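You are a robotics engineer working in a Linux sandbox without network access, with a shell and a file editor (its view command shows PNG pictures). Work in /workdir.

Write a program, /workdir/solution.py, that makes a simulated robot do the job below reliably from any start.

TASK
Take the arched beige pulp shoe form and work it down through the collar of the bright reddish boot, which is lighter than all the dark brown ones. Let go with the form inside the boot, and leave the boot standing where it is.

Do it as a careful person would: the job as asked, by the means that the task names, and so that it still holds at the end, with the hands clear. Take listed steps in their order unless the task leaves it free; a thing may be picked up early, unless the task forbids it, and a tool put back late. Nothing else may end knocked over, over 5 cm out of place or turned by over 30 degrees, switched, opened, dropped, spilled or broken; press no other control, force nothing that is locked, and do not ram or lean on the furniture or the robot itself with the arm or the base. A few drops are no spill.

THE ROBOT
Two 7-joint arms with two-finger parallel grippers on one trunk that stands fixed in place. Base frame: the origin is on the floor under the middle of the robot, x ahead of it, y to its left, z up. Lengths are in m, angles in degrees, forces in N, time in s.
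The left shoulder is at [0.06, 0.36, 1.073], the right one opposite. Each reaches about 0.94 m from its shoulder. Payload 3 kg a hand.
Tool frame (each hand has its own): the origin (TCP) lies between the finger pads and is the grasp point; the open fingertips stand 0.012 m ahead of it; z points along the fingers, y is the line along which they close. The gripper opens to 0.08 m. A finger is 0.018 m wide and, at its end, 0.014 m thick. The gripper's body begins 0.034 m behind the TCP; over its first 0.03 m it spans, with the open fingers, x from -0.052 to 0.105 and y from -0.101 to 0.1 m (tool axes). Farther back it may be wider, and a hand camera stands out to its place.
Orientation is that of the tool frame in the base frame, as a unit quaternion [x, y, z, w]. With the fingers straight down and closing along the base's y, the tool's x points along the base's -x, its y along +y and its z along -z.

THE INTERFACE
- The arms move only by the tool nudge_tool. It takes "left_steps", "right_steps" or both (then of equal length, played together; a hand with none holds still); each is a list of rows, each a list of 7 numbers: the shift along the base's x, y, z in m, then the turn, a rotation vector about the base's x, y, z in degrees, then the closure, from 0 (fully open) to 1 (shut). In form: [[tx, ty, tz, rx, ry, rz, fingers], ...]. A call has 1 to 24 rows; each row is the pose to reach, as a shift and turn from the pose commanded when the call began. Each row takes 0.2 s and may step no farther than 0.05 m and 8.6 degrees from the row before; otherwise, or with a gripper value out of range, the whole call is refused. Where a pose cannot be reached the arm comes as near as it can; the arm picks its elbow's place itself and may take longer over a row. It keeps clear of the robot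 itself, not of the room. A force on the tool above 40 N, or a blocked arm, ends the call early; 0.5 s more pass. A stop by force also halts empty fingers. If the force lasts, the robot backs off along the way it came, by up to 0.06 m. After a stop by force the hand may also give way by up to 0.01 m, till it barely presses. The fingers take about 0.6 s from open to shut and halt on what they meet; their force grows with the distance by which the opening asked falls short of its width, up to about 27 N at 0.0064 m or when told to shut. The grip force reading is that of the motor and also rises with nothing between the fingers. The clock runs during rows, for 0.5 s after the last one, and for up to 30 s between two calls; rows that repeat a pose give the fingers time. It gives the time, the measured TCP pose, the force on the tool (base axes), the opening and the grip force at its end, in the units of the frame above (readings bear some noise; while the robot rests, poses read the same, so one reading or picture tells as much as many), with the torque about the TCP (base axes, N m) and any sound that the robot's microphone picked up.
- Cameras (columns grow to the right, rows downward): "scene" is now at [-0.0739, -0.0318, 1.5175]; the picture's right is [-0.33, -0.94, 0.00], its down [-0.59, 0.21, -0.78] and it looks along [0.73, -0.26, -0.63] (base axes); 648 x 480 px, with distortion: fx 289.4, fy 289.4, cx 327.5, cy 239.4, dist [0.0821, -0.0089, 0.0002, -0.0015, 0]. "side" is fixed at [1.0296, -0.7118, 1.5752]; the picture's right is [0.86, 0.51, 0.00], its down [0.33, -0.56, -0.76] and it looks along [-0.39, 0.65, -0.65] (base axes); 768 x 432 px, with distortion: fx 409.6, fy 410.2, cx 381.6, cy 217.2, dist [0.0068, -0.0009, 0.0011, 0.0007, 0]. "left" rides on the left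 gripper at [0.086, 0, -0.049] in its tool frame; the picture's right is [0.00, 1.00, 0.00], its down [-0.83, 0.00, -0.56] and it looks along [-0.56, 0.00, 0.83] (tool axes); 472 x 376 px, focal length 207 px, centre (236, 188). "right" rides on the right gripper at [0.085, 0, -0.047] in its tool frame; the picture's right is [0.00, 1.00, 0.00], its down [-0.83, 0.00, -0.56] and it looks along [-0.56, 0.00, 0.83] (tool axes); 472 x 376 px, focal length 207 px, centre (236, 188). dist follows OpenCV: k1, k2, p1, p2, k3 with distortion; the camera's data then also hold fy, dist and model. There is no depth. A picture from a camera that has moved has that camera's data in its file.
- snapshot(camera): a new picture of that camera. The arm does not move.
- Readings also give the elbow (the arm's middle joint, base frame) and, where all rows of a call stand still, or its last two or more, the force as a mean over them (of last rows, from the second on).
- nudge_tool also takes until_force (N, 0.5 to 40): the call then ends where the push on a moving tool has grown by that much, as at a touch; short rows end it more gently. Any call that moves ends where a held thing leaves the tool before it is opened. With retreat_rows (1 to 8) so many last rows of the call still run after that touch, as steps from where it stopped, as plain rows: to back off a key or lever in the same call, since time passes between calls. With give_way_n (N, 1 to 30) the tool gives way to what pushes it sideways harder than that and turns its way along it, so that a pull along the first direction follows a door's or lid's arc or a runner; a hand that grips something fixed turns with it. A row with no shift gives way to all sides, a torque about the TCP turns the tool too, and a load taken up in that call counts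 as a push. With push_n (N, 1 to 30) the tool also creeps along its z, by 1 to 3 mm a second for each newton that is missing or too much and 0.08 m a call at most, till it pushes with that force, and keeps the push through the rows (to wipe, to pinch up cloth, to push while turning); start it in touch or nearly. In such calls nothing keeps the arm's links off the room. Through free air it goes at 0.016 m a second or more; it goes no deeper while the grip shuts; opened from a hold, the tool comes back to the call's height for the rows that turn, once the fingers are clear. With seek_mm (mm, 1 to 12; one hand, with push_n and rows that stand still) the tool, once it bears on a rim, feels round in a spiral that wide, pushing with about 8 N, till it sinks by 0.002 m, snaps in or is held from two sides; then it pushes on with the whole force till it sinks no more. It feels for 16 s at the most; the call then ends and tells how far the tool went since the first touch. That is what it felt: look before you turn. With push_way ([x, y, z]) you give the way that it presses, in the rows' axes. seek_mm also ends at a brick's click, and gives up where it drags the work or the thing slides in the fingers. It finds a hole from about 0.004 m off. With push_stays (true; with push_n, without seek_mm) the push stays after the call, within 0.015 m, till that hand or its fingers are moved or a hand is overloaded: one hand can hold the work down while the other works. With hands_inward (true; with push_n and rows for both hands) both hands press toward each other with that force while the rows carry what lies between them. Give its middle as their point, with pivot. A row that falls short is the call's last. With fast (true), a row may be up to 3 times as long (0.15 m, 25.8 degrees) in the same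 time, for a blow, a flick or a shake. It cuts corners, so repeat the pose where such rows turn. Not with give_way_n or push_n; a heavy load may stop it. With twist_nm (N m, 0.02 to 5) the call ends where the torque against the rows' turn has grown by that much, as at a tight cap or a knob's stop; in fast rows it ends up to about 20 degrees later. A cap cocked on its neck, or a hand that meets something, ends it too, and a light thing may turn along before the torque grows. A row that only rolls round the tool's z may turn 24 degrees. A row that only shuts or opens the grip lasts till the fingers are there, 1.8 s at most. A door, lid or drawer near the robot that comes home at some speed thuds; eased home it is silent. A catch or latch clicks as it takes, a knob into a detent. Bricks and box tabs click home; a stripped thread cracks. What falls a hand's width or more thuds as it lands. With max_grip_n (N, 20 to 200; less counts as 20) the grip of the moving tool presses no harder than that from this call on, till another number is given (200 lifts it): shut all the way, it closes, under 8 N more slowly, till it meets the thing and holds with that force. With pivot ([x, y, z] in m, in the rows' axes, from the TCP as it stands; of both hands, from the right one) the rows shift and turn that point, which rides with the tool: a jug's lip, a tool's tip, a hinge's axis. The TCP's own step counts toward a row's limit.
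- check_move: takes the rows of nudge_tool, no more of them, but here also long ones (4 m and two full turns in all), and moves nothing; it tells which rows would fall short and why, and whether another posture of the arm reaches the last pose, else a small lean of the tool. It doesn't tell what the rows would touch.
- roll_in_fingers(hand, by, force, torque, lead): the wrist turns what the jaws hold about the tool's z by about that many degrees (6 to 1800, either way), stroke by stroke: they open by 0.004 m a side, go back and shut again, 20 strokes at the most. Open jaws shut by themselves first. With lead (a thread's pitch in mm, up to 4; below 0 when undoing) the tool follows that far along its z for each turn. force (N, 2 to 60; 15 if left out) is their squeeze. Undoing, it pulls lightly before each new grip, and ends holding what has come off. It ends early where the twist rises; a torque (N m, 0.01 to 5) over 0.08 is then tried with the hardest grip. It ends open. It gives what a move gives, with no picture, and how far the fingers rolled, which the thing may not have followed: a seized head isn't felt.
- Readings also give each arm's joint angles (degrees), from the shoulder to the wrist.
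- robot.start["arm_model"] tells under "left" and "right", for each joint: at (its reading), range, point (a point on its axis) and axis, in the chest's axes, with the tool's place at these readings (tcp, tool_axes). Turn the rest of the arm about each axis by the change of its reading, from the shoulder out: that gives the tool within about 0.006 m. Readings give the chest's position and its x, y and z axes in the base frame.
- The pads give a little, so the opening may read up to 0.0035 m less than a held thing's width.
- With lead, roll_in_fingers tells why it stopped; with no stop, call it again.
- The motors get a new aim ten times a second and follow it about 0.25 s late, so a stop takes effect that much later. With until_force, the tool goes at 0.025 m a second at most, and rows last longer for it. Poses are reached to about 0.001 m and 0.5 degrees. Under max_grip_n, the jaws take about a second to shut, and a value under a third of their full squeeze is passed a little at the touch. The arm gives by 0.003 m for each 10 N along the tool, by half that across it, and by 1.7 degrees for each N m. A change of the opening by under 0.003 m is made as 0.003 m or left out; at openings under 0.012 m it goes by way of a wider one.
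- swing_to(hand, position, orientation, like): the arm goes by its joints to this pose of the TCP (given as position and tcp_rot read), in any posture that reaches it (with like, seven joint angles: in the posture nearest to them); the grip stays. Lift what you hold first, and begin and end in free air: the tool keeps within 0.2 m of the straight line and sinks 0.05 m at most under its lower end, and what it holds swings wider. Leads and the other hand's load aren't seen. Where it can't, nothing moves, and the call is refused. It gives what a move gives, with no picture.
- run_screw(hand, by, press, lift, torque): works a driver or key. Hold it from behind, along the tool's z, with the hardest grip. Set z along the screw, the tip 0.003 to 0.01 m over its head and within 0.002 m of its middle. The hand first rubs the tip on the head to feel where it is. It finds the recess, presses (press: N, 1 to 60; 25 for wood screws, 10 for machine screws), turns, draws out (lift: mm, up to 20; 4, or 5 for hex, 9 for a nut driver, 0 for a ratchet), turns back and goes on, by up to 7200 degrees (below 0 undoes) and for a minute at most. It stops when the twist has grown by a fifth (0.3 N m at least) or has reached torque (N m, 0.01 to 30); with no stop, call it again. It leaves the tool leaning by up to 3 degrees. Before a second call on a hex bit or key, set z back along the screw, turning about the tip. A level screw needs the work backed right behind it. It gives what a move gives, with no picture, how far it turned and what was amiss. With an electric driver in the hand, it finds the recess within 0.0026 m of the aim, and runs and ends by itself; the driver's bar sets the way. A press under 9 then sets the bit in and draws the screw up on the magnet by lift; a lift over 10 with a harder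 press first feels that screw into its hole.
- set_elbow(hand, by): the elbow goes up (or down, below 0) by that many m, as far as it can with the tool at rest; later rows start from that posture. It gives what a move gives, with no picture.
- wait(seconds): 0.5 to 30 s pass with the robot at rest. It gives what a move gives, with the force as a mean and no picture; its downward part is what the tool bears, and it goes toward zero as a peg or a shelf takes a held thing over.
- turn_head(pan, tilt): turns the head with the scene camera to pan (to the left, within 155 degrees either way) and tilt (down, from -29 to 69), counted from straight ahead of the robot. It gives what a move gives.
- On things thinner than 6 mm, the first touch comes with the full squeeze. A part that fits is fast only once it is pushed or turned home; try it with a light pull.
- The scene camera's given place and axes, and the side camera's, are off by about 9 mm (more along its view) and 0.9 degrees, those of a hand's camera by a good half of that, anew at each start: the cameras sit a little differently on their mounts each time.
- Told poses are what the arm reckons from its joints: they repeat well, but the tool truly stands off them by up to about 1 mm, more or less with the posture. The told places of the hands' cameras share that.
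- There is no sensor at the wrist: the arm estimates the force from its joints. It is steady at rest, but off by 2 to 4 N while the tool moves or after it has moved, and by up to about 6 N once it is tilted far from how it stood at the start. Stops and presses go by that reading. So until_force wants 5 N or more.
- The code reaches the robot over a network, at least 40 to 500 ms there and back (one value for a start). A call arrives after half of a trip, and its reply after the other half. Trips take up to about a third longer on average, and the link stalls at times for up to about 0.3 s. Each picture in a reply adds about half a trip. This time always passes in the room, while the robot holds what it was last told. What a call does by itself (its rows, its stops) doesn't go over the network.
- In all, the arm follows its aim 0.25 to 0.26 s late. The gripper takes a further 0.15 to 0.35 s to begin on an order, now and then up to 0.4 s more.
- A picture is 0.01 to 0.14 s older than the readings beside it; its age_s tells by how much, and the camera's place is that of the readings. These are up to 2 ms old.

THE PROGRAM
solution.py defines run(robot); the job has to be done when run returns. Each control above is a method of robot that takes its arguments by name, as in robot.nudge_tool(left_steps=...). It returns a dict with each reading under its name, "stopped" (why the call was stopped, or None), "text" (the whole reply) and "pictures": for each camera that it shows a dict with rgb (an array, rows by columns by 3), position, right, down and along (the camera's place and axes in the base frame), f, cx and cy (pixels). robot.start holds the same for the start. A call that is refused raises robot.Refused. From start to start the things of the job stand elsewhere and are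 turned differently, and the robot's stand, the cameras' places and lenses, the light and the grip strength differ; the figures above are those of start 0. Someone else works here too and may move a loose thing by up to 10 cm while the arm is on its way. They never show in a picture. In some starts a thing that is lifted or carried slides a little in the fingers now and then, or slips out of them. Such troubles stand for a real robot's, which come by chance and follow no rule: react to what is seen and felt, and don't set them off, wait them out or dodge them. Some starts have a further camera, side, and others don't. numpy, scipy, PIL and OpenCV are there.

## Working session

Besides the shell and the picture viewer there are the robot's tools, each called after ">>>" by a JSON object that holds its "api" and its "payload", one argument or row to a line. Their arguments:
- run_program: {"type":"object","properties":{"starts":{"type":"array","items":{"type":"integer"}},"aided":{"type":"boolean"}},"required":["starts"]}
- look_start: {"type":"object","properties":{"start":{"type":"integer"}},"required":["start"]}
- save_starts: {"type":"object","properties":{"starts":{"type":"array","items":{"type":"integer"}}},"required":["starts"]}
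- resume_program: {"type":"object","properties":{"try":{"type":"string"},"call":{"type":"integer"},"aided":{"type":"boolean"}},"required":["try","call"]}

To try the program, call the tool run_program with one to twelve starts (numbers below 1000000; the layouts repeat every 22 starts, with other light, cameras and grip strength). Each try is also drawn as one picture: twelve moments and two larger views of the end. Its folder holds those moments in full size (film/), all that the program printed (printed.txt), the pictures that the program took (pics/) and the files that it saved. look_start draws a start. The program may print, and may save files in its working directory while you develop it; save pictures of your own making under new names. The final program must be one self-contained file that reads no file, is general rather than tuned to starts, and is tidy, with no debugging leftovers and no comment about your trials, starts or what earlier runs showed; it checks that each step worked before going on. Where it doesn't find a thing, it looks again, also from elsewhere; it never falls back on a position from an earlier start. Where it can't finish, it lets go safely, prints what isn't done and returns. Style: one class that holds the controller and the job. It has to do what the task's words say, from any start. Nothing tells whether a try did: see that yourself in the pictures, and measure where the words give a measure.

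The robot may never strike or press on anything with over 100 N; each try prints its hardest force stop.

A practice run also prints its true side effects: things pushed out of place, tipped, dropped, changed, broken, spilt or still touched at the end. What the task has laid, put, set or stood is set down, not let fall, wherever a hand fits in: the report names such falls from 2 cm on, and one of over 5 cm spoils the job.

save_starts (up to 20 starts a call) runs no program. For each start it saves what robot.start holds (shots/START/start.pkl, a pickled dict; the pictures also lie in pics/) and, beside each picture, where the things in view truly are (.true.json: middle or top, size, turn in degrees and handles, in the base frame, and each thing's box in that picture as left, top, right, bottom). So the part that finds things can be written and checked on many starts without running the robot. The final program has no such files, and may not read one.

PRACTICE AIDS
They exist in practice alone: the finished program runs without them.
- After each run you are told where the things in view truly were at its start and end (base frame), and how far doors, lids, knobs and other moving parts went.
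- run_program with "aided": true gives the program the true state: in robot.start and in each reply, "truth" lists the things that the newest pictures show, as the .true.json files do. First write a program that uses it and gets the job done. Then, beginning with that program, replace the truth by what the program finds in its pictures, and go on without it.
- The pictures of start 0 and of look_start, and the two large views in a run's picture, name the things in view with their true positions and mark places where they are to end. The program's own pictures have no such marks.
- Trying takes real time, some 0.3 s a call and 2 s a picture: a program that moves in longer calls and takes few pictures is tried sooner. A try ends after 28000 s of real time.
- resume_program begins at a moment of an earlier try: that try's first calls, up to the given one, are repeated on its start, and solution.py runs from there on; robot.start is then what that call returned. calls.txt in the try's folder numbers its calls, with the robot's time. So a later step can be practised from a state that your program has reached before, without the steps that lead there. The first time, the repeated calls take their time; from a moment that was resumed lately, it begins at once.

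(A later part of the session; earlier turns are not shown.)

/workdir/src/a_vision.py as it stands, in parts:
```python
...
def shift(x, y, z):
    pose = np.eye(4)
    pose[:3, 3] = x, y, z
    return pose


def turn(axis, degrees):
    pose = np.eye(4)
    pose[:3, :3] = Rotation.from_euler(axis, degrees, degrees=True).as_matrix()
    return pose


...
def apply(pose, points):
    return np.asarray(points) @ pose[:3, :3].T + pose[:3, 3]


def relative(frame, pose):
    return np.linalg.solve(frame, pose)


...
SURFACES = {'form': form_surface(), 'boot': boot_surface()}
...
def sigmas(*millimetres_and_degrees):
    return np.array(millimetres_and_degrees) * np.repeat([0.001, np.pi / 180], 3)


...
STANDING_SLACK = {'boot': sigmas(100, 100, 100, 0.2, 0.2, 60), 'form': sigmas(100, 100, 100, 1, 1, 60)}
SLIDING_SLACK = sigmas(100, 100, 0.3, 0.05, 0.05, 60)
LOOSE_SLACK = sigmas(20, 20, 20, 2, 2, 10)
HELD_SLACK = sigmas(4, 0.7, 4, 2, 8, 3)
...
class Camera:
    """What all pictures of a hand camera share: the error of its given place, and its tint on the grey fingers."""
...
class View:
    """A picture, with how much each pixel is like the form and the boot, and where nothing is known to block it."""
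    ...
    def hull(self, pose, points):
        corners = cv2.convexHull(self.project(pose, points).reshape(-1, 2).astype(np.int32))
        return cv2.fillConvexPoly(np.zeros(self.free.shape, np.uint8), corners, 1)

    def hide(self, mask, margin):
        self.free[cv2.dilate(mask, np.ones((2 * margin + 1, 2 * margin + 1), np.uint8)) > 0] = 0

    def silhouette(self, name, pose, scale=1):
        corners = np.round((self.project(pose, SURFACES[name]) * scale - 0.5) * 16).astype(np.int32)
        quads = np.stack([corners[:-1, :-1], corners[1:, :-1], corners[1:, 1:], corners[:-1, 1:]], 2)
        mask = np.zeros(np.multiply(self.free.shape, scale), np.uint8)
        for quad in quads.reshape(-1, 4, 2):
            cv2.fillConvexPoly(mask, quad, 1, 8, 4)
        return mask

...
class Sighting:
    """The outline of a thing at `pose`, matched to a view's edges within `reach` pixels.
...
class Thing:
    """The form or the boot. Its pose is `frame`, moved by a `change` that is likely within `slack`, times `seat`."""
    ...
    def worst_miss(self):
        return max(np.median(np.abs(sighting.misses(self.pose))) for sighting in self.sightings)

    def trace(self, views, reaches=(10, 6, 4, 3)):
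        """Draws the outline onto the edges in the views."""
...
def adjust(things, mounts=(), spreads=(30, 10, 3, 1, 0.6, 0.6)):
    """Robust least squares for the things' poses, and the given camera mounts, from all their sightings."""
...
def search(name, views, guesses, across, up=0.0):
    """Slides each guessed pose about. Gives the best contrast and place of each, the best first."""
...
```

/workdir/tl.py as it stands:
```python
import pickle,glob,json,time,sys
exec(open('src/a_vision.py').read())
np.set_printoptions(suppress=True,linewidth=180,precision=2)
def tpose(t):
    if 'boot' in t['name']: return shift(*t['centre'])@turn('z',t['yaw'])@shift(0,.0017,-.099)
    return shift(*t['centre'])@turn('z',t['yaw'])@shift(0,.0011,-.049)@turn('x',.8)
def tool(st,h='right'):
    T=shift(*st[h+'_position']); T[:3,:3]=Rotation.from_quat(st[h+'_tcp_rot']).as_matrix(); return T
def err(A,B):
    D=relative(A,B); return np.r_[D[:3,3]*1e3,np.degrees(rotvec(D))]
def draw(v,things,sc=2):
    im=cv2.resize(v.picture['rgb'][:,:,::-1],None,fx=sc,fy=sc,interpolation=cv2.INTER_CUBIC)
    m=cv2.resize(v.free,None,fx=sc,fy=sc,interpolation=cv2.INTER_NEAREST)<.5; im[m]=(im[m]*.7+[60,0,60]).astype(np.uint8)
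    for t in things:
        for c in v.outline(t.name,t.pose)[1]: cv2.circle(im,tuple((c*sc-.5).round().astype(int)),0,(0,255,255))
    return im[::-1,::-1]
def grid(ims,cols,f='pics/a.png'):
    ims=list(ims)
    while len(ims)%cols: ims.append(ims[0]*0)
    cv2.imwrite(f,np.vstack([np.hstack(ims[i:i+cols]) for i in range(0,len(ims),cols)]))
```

View /workdir/pics/a.png

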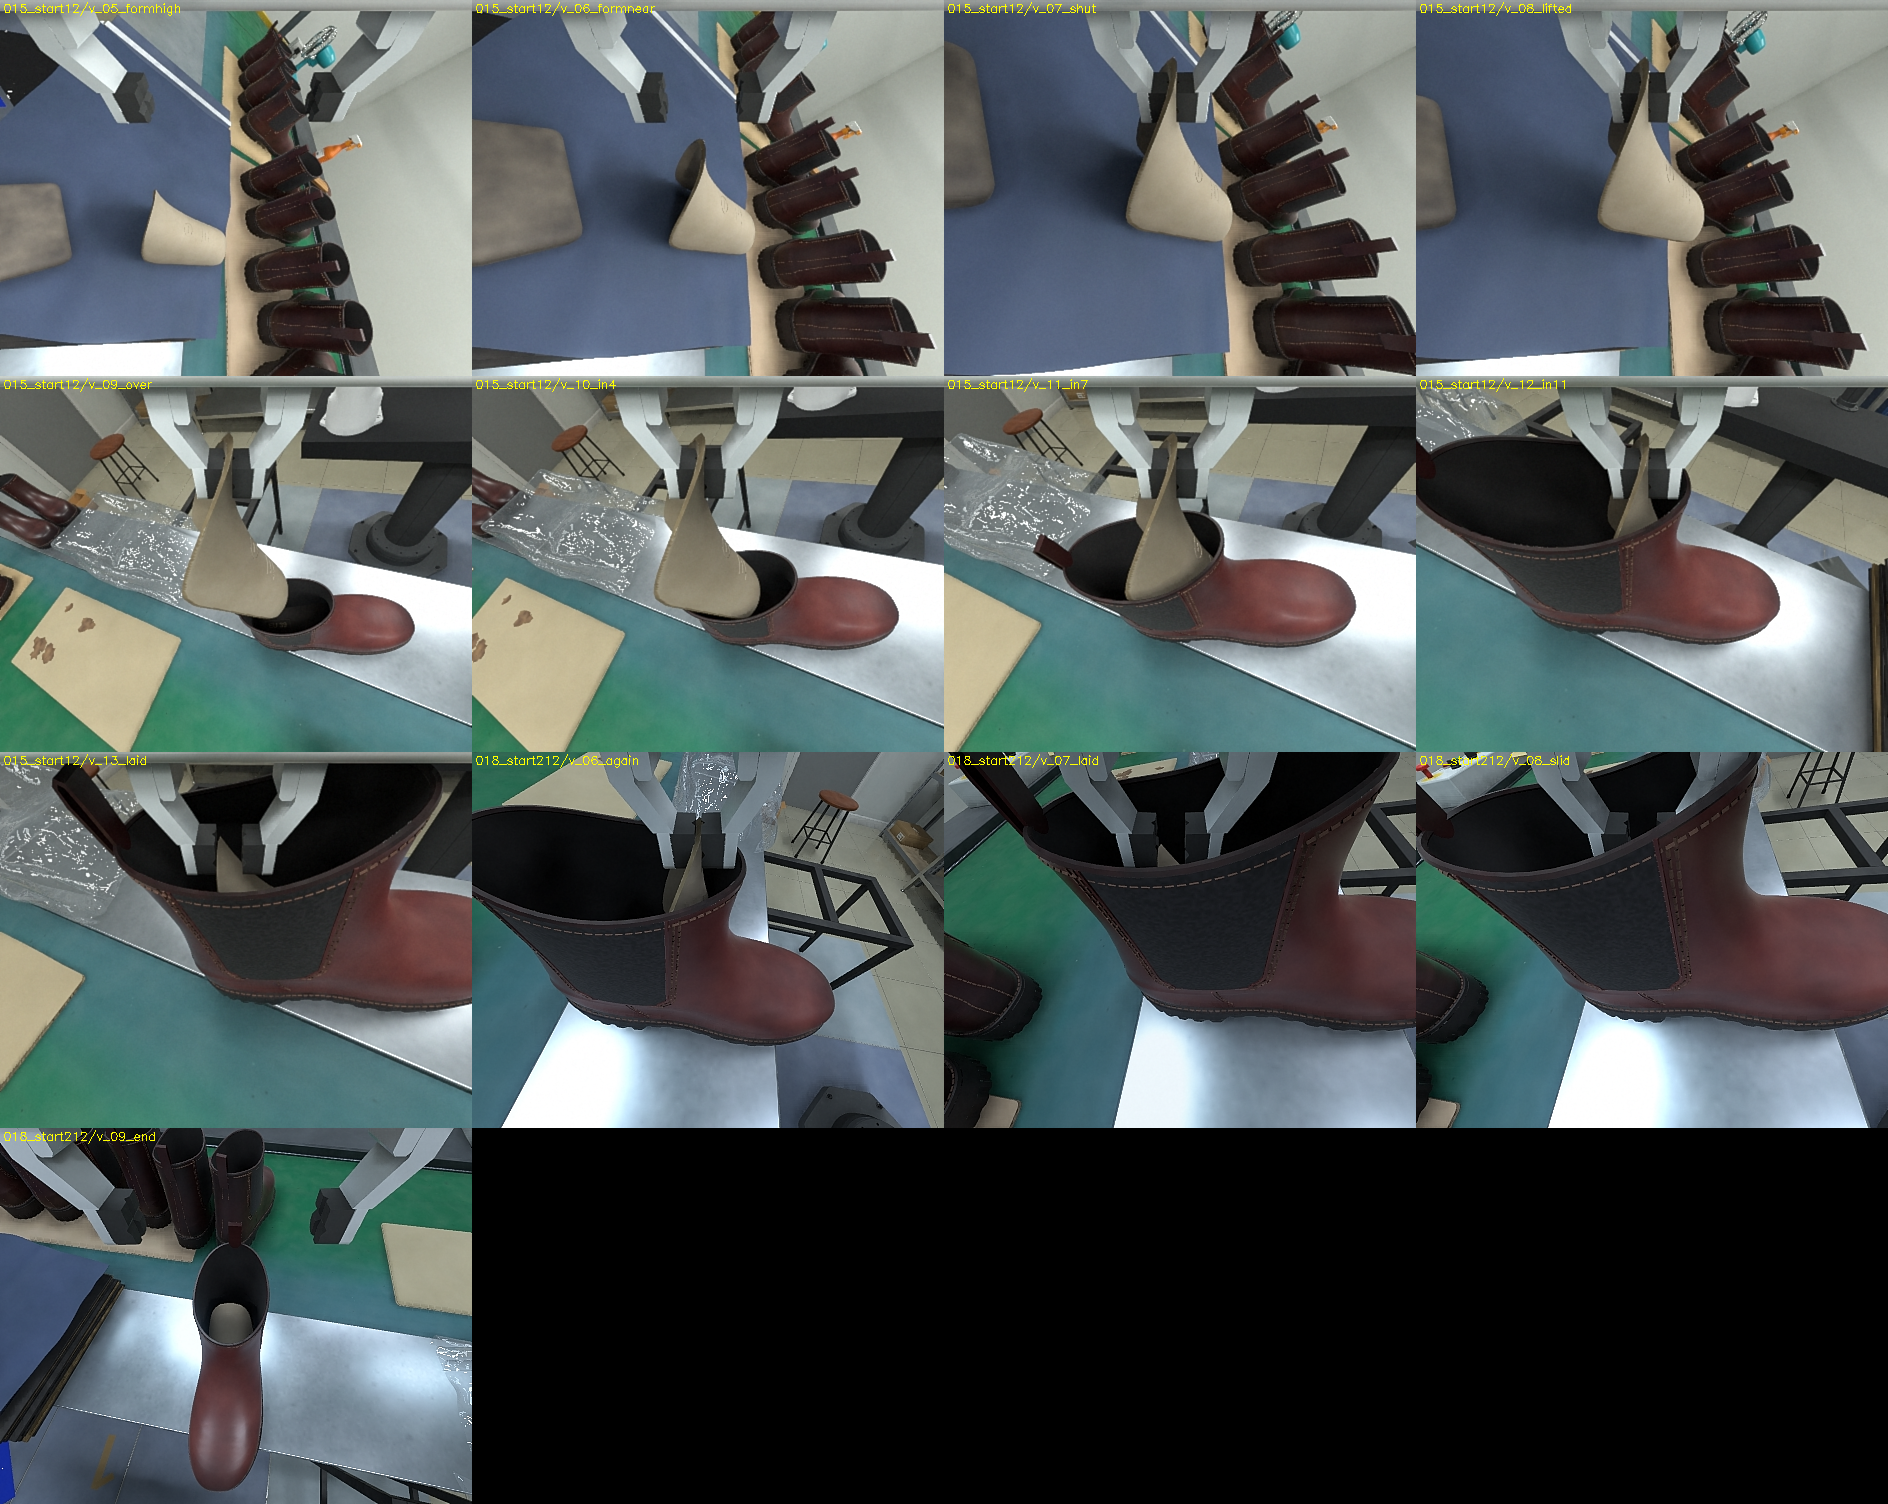

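```bash
cd /workdir; export OMP_NUM_THREADS=1; cat >> tl.py <<'E'
PINCH = np.array([-0.0705, 0, 0.0835])
def pinch(side, roll):
    return shift(*PINCH) @ turn('y', -45) @ turn('z', 90 * side) @ turn('x', 180) @ turn('y', roll)
FINGER = np.array([(x * w, y, z) for x in (-1, 1) for w, y, z in ((9, 0, 12), (9, 11, 12), (9, 0, -8), (26, 6, -34), (26, 34, -34), (26, 30, -20), (26, 6, -50), (26, 34, -50))]) / 1000
def load(f,cam):
    D=pickle.load(open(f,'rb')); v=View(D['pic'],cam); v.T={t['name']:t for t in D['st']['truth']}; v.tool=tool(D['state']); v.gap=D['state']['right_finger_gap']; v.f=f
    return v
def fingers(v,margin):
    for s in (-1,1): v.hide(v.hull(v.tool,(FINGER+[0,v.gap/2,0])*[1,s,1]),margin)
    v.free[-12:]=0
E
cat > t7.py <<'E'
exec(open('tl.py').read())
ims=[]
for d in sorted(glob.glob('runs/015_start*')+glob.glob('runs/008_start*'))[int(sys.argv[1])::2]:
    s=int(d.split('start')[1]); F=sorted(glob.glob(d+'/v_*.pkl'))
    cam=Camera(pickle.load(open(F[1],'rb'))['pic'])
    V={}
    for f in F[1:]: V.setdefault(f.split('_')[-1][:-4],[]).append(load(f,cam))
    TB=tpose(V['boot'][0].T['reddish left boot']); TF=tpose(V['form'][0].T['pulp shoe form'])
    things=[]
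    for n,P,vs in (('boot',TB,V['boot']),('form',TF,V['form']+V['formhigh']+V['formnear'])):
        g=P@shift(.008,-.008,.01)@turn('z',3); t=Thing(n,g,STANDING_SLACK[n]); t.views=vs
        for v in vs:
            fingers(v,12)
            g=search(n,[v],[g@turn('z',a) for a in (-10,0,10)],.03)[0][1]
            one=Thing(n,g,LOOSE_SLACK).trace([v]); t.sightings+=one.sightings
        things.append(t); adjust(things,[cam.mount])
        for r in (4,3):
            t.sightings=[Sighting(v,n,t.pose,r) for v in vs]; adjust(things,[cam.mount],(2,1,.6,.6))
    B,Fo=things
    o=f'{s:3d} B{err(TB,B.pose)[[0,1,2,5]].round(1)} {B.support:.2f} {B.worst_miss():.2f} F{err(TF,Fo.pose).round(1)} {Fo.support:.2f} {Fo.worst_miss():.2f}'
    print(o)
    pickle.dump((cam.mount,cam.white,B.pose,Fo.pose),open(d+'/cal.pkl','wb'))
    if len(ims)<8:
        for k in ('formhigh','formnear','lifted','over'):
            v=load(V[k][0].f,cam); fingers(v,2); ims.append(draw(v,[],1))
if sys.argv[1]=='0': grid(ims,4)
E
(python3 t7.py 0 > o1 & python3 t7.py 1 > o2; wait); sort -n o1 o2
```

```text
  0 B[ 1.  -0.5 -0.8  0.1] 0.87 0.46 F[ 0.3  0.6 -1.  -0.2  0.  -0. ] 0.84 0.19
  2 B[-0.   0.8  1.   0.3] 0.75 0.34 F[-0.9  1.   1.   1.3 -0.1 -0. ] 0.82 0.37
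  3 B[ 0.  -1.4 -1.7 -0.2] 0.76 0.48 F[ 0.1  1.  -2.3  0.4  0.1 -0.2] 0.92 0.29
  4 B[-0.4 -0.   0.4 -0.3] 0.82 0.40 F[-0.8  0.5  0.2  0.1  0.2  0.2] 0.83 0.33
  5 B[ 0.7 -0.5 -0.8  0.1] 0.84 0.38 F[-0.1 -0.2 -0.9  0.1  0.2 -0.2] 0.88 0.31
  6 B[-1.6 -0.6 -0.7 -0.2] 0.75 0.43 F[-0.2  1.3 -3.   0.   0.  -0.1] 0.87 0.18
  7 B[-0.  -0.2 -0.6 -0.4] 0.86 0.45 F[ 1.4 -0.5 -0.7 -0.1 -0.1 -0.3] 0.89 0.25
  8 B[-0.2 -1.1  0.4 -0.1] 0.72 0.28 F[-0.9 -0.3 -0.7  0.1  0.   0.3] 0.92 0.22
  9 B[-0.7 -0.1 -0.9  0.3] 0.76 0.47 F[ 0.9  0.8 -2.1 -0.4  0.  -0.1] 0.91 0.28
 10 B[ 0.  -0.5 -1.   0. ] 0.83 0.40 F[ 0.7 -0.3 -1.2  0.  -0.  -0.2] 0.89 0.21
 11 B[ 0.  -0.8 -0.9 -0.4] 0.82 0.44 F[ 1.2 -0.2 -1.7 -0.1 -0.2  0.2] 0.93 0.21
 12 B[ 0.6 -0.5  1.3  0.3] 0.85 0.44 F[-0.  -0.1  0.8  0.1  0.1  0. ] 0.86 0.18
 13 B[ 0.7 -0.8 -2.2 -0.1] 0.85 0.43 F[ 1.2  0.1 -3.1 -0.2  0.1 -0.6] 0.87 0.27
 14 B[ 0.1 -1.4 -0.7 -0.2] 0.85 0.36 F[ 0.3  0.6 -1.6 -0.2  0.1 -0.5] 0.88 0.24
 15 B[-1.3 -0.1  0.8  0.5] 0.74 0.43 F[ 0.4  0.5  0.3 -0.1  0.1  0.1] 0.91 0.24
 16 B[-0.1  1.   0.9  0.1] 0.77 0.35 F[ 1.3  1.3  0.9  0.2 -0.   0.2] 0.89 0.19
 17 B[ 0.2 -0.1 -1.9 -0.8] 0.78 0.44 F[ 1.   1.5 -2.1  0.5 -0.  -0.6] 0.90 0.21
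 18 B[-1.2 -0.3  0.1 -0.2] 0.83 0.32 F[ 0.5 -0.2 -0.1  0.3  0.1 -0.1] 0.88 0.23
 19 B[-0.8 -0.5 -0.9 -0.4] 0.77 0.45 F[ 0.2 -0.  -2.2 -0.   0.1 -0.4] 0.90 0.20
 20 B[ 1.5 -1.5  1.3  0.1] 0.86 0.29 F[ 0.7  1.6  0.4 -0.1  0.1 -0. ] 0.89 0.23
 21 B[ 0.6 -1.3 -2.8  0.3] 0.70 0.59 F[ 0.5  0.3 -2.5  0.2 -0.1 -0.4] 0.88 0.22
100 B[2.  0.  0.7 0.2] 0.87 0.42 F[-1.3  0.5 -0.   0.4  0.3 -0.2] 0.89 0.18
101 B[ 0.2 -0.5 -1.4  0.5] 0.84 0.46 F[ 0.7  0.  -2.2 -0.2  0.1 -0.6] 0.87 0.32
```

View /workdir/pics/a.png

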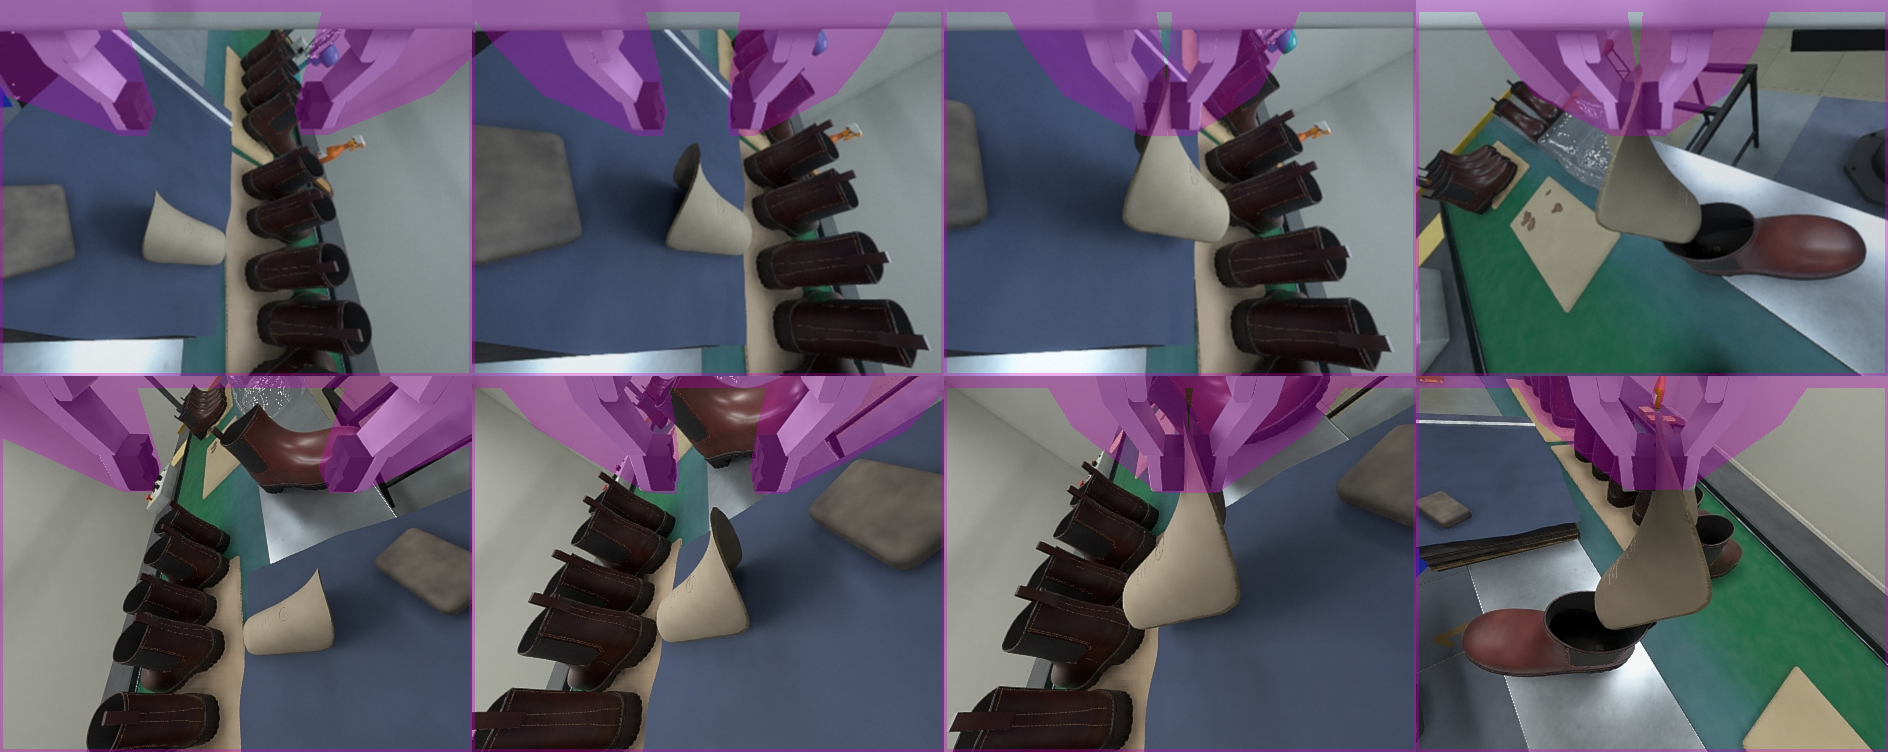

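```bash
cd /workdir; export OMP_NUM_THREADS=1; cat > t8.py <<'E'
exec(open('tl.py').read())
ims=[]
FC=np.array([0,-.0004,.049])
for d in sorted(glob.glob('runs/015_start*')+glob.glob('runs/008_start*'))[int(sys.argv[1])::2]:
    s=int(d.split('start')[1]); F=sorted(glob.glob(d+'/v_*.pkl'))
    cam=Camera(pickle.load(open(F[1],'rb'))['pic']); cam.mount,cam.white,BP,FP=pickle.load(open(d+'/cal.pkl','rb'))
    V={f.split('_')[-1][:-4]:load(f,cam) for f in F[1:]}
    held=relative(V['shut'].tool,FP); o=f'{s:3d}'
    for k in ('lifted','over','in4','in7'):
        if k not in V: continue
        v=V[k]; fingers(v,2); free=v.free.copy()
        if k=='in7':
            m=v.silhouette('boot',BP); rim=v.hull(BP,SURFACES['boot'][-1]); 
            below=np.maximum.accumulate(rim[::-1],0)[::-1]  # towards image top
            v.hide(m*(1-rim),3)
        t=Thing('form',v.tool,HELD_SLACK,held).trace([v])
        T=v.T['pulp shoe form']; e=relative(v.tool,shift(*apply(t.pose,FC)))[:3,3]-relative(v.tool,shift(*T['centre']))[:3,3]
        if k!='in7': o+=f' | {k} {(e*1e3).round(1)} {t.support:.2f}'
        if k=='over': o+=f' ch{(t.change/sigmas(1,1,1,1,1,1)).round(1)}'
        v.free=free
        if k!='lifted':
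            v.hide(v.silhouette('form',t.pose),3)
            b=Thing('boot',BP,SLIDING_SLACK).trace([v],(6,4,3)); TB=tpose(v.T['reddish left boot'])
            ec=apply(np.linalg.inv(TB)@b.pose,[-.0675,0,.168])-[-.0675,0,.168]
            o+=f' B{(ec[:2]*1e3).round(1)}{err(TB,b.pose)[5]:.1f} {b.support:.2f}'
            if k in('over','in7') and len(ims)<12: ims.append(draw(v,[t,b],1))
    print(o)
if sys.argv[1]=='0': grid(ims,4)
E
(python3 t8.py 0 > o1 & python3 t8.py 1 > o2; wait); sort -n o1 o2
```

```text
  0 | lifted [-0.1  0.3  0.2] 0.76 | over [-3.4 -0.2  1.4] 0.87 ch[-4.7 -0.6 -0.  -0.7  2.7 -2.3] B[-0.4  0.8]0.1 0.86 | in4 [-2.  -1.3  1.4] 0.82 B[-0.3  0.1]0.4 0.84 B[0.6 0.4]0.5 0.79
  2 | lifted [-1.5  1.  -3. ] 0.80 | over [-0.3 -0.8 -0.5] 0.89 ch[ 1.  -1.2 -0.4  1.1 -0.9  1.7] B[2.3 0.7]1.0 0.86 | in4 [ 1.4 -0.9 -0.4] 0.79 B[2.5 1.5]0.2 0.64 B[1.8 0.3]0.7 0.55
  3 | lifted [2.1 2.5 0.9] 0.87 | over [2.4 1.2 0.9] 0.91 ch[ 4.1 -0.8 -1.6 -1.4 -0.9 -0.2] B[-2.1  0.4]-0.7 0.78 | in4 [2.7 1.1 1.2] 0.89 B[-2.4  1. ]-0.8 0.73 B[-2.1  0.4]-0.5 0.63
  4 | lifted [-2.9  1.7 -2.4] 0.82 | over [-2.1  0.5  0. ] 0.86 ch[-2.9 -1.   0.6  0.4  1.5  0.5] B[0.4 1.8]-0.1 0.83 | in4 [-3.8 -0.5  2.1] 0.85 B[0.7 1.3]0.1 0.79 B[0.9 1.6]-0.3 0.78
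  5 | lifted [-0.   0.5  0.8] 0.83 | over [-0.3 -0.5  0.8] 0.78 ch[ 1.  -1.  -0.1 -1.4  0.2 -1.4] B[-1.4 -0.5]0.8 0.66 | in4 [-0.  -0.3  0.7] 0.76 B[-2.  1.]0.1 0.59 B[0.3 1.6]-0.0 0.61
  6 | lifted [1.2 3.  1.4] 0.77 | over [0.6 1.7 1.2] 0.88 ch[ 3.8 -2.6 -1.1 -1.5 -0.4 -0.3] B[-2.7 -0.5]-0.1 0.85 | in4 [0.7 2.2 2.3] 0.76 B[-3.3  0.6]-0.3 0.83 B[-1.8  0.9]-0.2 0.74
  7 | lifted [-0.   0.3  0.5] 0.88 | over [-2.   0.3  2.2] 0.84 ch[-3.2  0.   0.1 -1.2  1.2 -1.1] B[-1.9  1.1]-0.4 0.80 | in4 [-0.7  0.9  0.8] 0.94 B[-0.9  0.5]-0.3 0.86 B[-0.5 -0.2]0.1 0.76
  8 | lifted [ 2.3  1.3 -0.9] 0.89 | over [ 0.2  1.9 -2.3] 0.86 ch[-0.6 -0.1 -2.4 -0.4  3.2 -1.7] B[-2.   0.4]0.1 0.83 | in4 [-0.   2.8 -3.4] 0.75 B[-2.3 -0.3]0.0 0.80 B[-1.2 -0.4]-0.1 0.69
  9 | lifted [-0.2  1.2  1.3] 0.86 | over [-0.3  0.7  2.4] 0.85 ch[ 3.6 -0.7  0.1 -1.5 -1.3 -0.5] B[-1.6 -0.6]0.7 0.78 | in4 [0.5 0.3 2. ] 0.76 B[-1.1 -0.7]0.7 0.80 B[-1.1  0. ]0.5 0.78
 10 | lifted [1.5 0.4 0. ] 0.82 | over [-3.1  0.1  2.6] 0.80 ch[-6.1 -0.2  1.4 -0.9  2.7 -2.4] B[-1.6  0.1]0.0 0.88 | in4 [0.1 0.6 0.3] 0.80 B[-1.6 -0.1]0.1 0.79 B[-1.   0.4]0.1 0.75
 11 | lifted [ 1.2 -1.2  0.9] 0.91 | over [-0.1 -0.   0.8] 0.89 ch[ 4.8  0.4 -0.6  1.6 -1.1 -0.7] B[-3.2 -1.4]-0.1 0.80 | in4 [ 0.3 -0.4  1.4] 0.88 B[-1.9 -1.5]0.1 0.81 B[-0.3  0.1]-0.5 0.66
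 12 | lifted [ 1.2 -0.9 -0.7] 0.82 | over [ 1.5 -0.5 -2.3] 0.87 ch[ 1.4 -0.3 -1.7 -1.2  0.9 -2.1] B[-0.8 -0.5]0.6 0.86 | in4 [ 1.8 -0.5 -0.6] 0.90 B[-0.6 -0.8]0.6 0.83 B[-0.1 -0.3]0.4 0.77
 13 | lifted [-0.2  1.2  2.1] 0.86 | over [-4.6 -1.2  5.4] 0.83 ch[-4.4 -1.   0.8 -1.2  0.9 -2.1] B[-1.3  0.4]-0.4 0.86 | in4 [-1.1 -0.9  3.2] 0.87 B[-0.7  1. ]-0.5 0.81 B[0.3 0.8]0.1 0.79
 14 | lifted [0.6 1.  0.2] 0.78 | over [0.6 0.3 2.6] 0.82 ch[ 1.2 -0.4  1.1 -1.1 -0.5  0.9] B[-1.  -0.4]-0.7 0.87 | in4 [1.6 0.8 0.9] 0.78 B[-0.2 -0.2]-0.6 0.82 B[-0.2 -1.2]-0.0 0.84
 15 | lifted [ 0.7 -0.3  0.3] 0.82 | over [ 0.6 -0.6  0.1] 0.87 ch[ 1.  -1.3 -1.3 -2.   0.1 -0.9] B[-2.2  1.2]0.5 0.86 | in4 [ 1.1 -0.3 -1.5] 0.89 B[-1.6  0.7]0.4 0.82 B[-0.9  0.5]0.3 0.73
 16 | lifted [ 1.  -1.4 -0.8] 0.81 | over [-0.2  0.7 -0.8] 0.89 ch[ 2.7  0.4 -2.3 -1.1 -1.8  0.3] B[-0.8  2. ]0.5 0.86 | in4 [-0.   0.2 -1.3] 0.91 B[-0.7  1.3]0.5 0.76 B[-0.2  1.9]0.1 0.66
 17 | lifted [1.4 1.4 1.8] 0.77 | over [1.5 1.1 1.1] 0.76 ch[ 4.8 -0.9 -1.6 -1.6 -1.5 -0.6] B[-2.   1.1]-0.9 0.75 | in4 [ 0.6  1.8 -1.3] 0.76 B[-1.1  1.6]-1.2 0.72 B[-0.7  3.6]-1.7 0.63
 18 | lifted [ 0.6 -0.3 -0.5] 0.82 | over [ 2.3  0.  -1.7] 0.80 ch[ 3.8 -1.8 -2.4 -1.7 -0.6 -0.3] B[-1.6 -0.2]0.0 0.88 | in4 [ 2.3  0.2 -1.3] 0.81 B[-1.2 -0.3]0.1 0.85 B[-1.2  0.1]-0.0 0.70
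 19 | lifted [1.4 2.1 0.9] 0.84 | over [0.6 1.5 1.2] 0.88 ch[ 1.2 -1.1 -0.6 -1.   0.  -0.2] B[-0.9 -1. ]-0.3 0.86 | in4 [1.9 1.7 0.7] 0.84 B[-1.  -0.3]-0.5 0.86 B[-0.  -0.1]-0.5 0.76
 20 | lifted [-0.3 -0.7 -0.7] 0.85 | over [ 1.9 -1.7  0.2] 0.56 ch[ 4.  -1.1 -0.6 -1.7 -0.9 -1.2] B[-0.9 -1.1]0.8 0.87 | in4 [ 2.2 -1.2 -1.4] 0.69 B[-0.4 -0.6]0.3 0.78 B[ 0.3 -0.3]-0.0 0.63
 21 | lifted [1.2 1.8 1.5] 0.85 | over [-0.1  1.4  2. ] 0.87 ch[-0.  -1.  -0.7 -1.   0.6 -0.9] B[-0.8 -1.1]0.1 0.85 | in4 [0.9 0.6 1.4] 0.78 B[-0.5 -1.3]0.3 0.85 B[-0.3 -1.4]0.4 0.63
100 | lifted [-0.8  0.8  0.2] 0.83 | over [ 1.4 -0.5 -1.3] 0.85 ch[ 2.5 -1.2 -1.2 -1.3 -0.1 -0.8] B[ 1.4 -0.1]0.6 0.87 | in4 [ 0.1 -0.7 -0.1] 0.94 B[1.  0.1]0.5 0.87 B[ 0.8 -0.1]0.6 0.81
101 | lifted [-0.9  1.6  1.2] 0.79 | over [-3.9 -0.4  3.6] 0.88 ch[-4.8 -2.1  0.9 -1.2  1.6 -3. ] B[-1.8  0.5]0.2 0.85 | in4 [-1.7 -0.9  2.1] 0.84 B[-0.6  0.5]0.2 0.82 B[0.2 0.7]0.2 0.81
```

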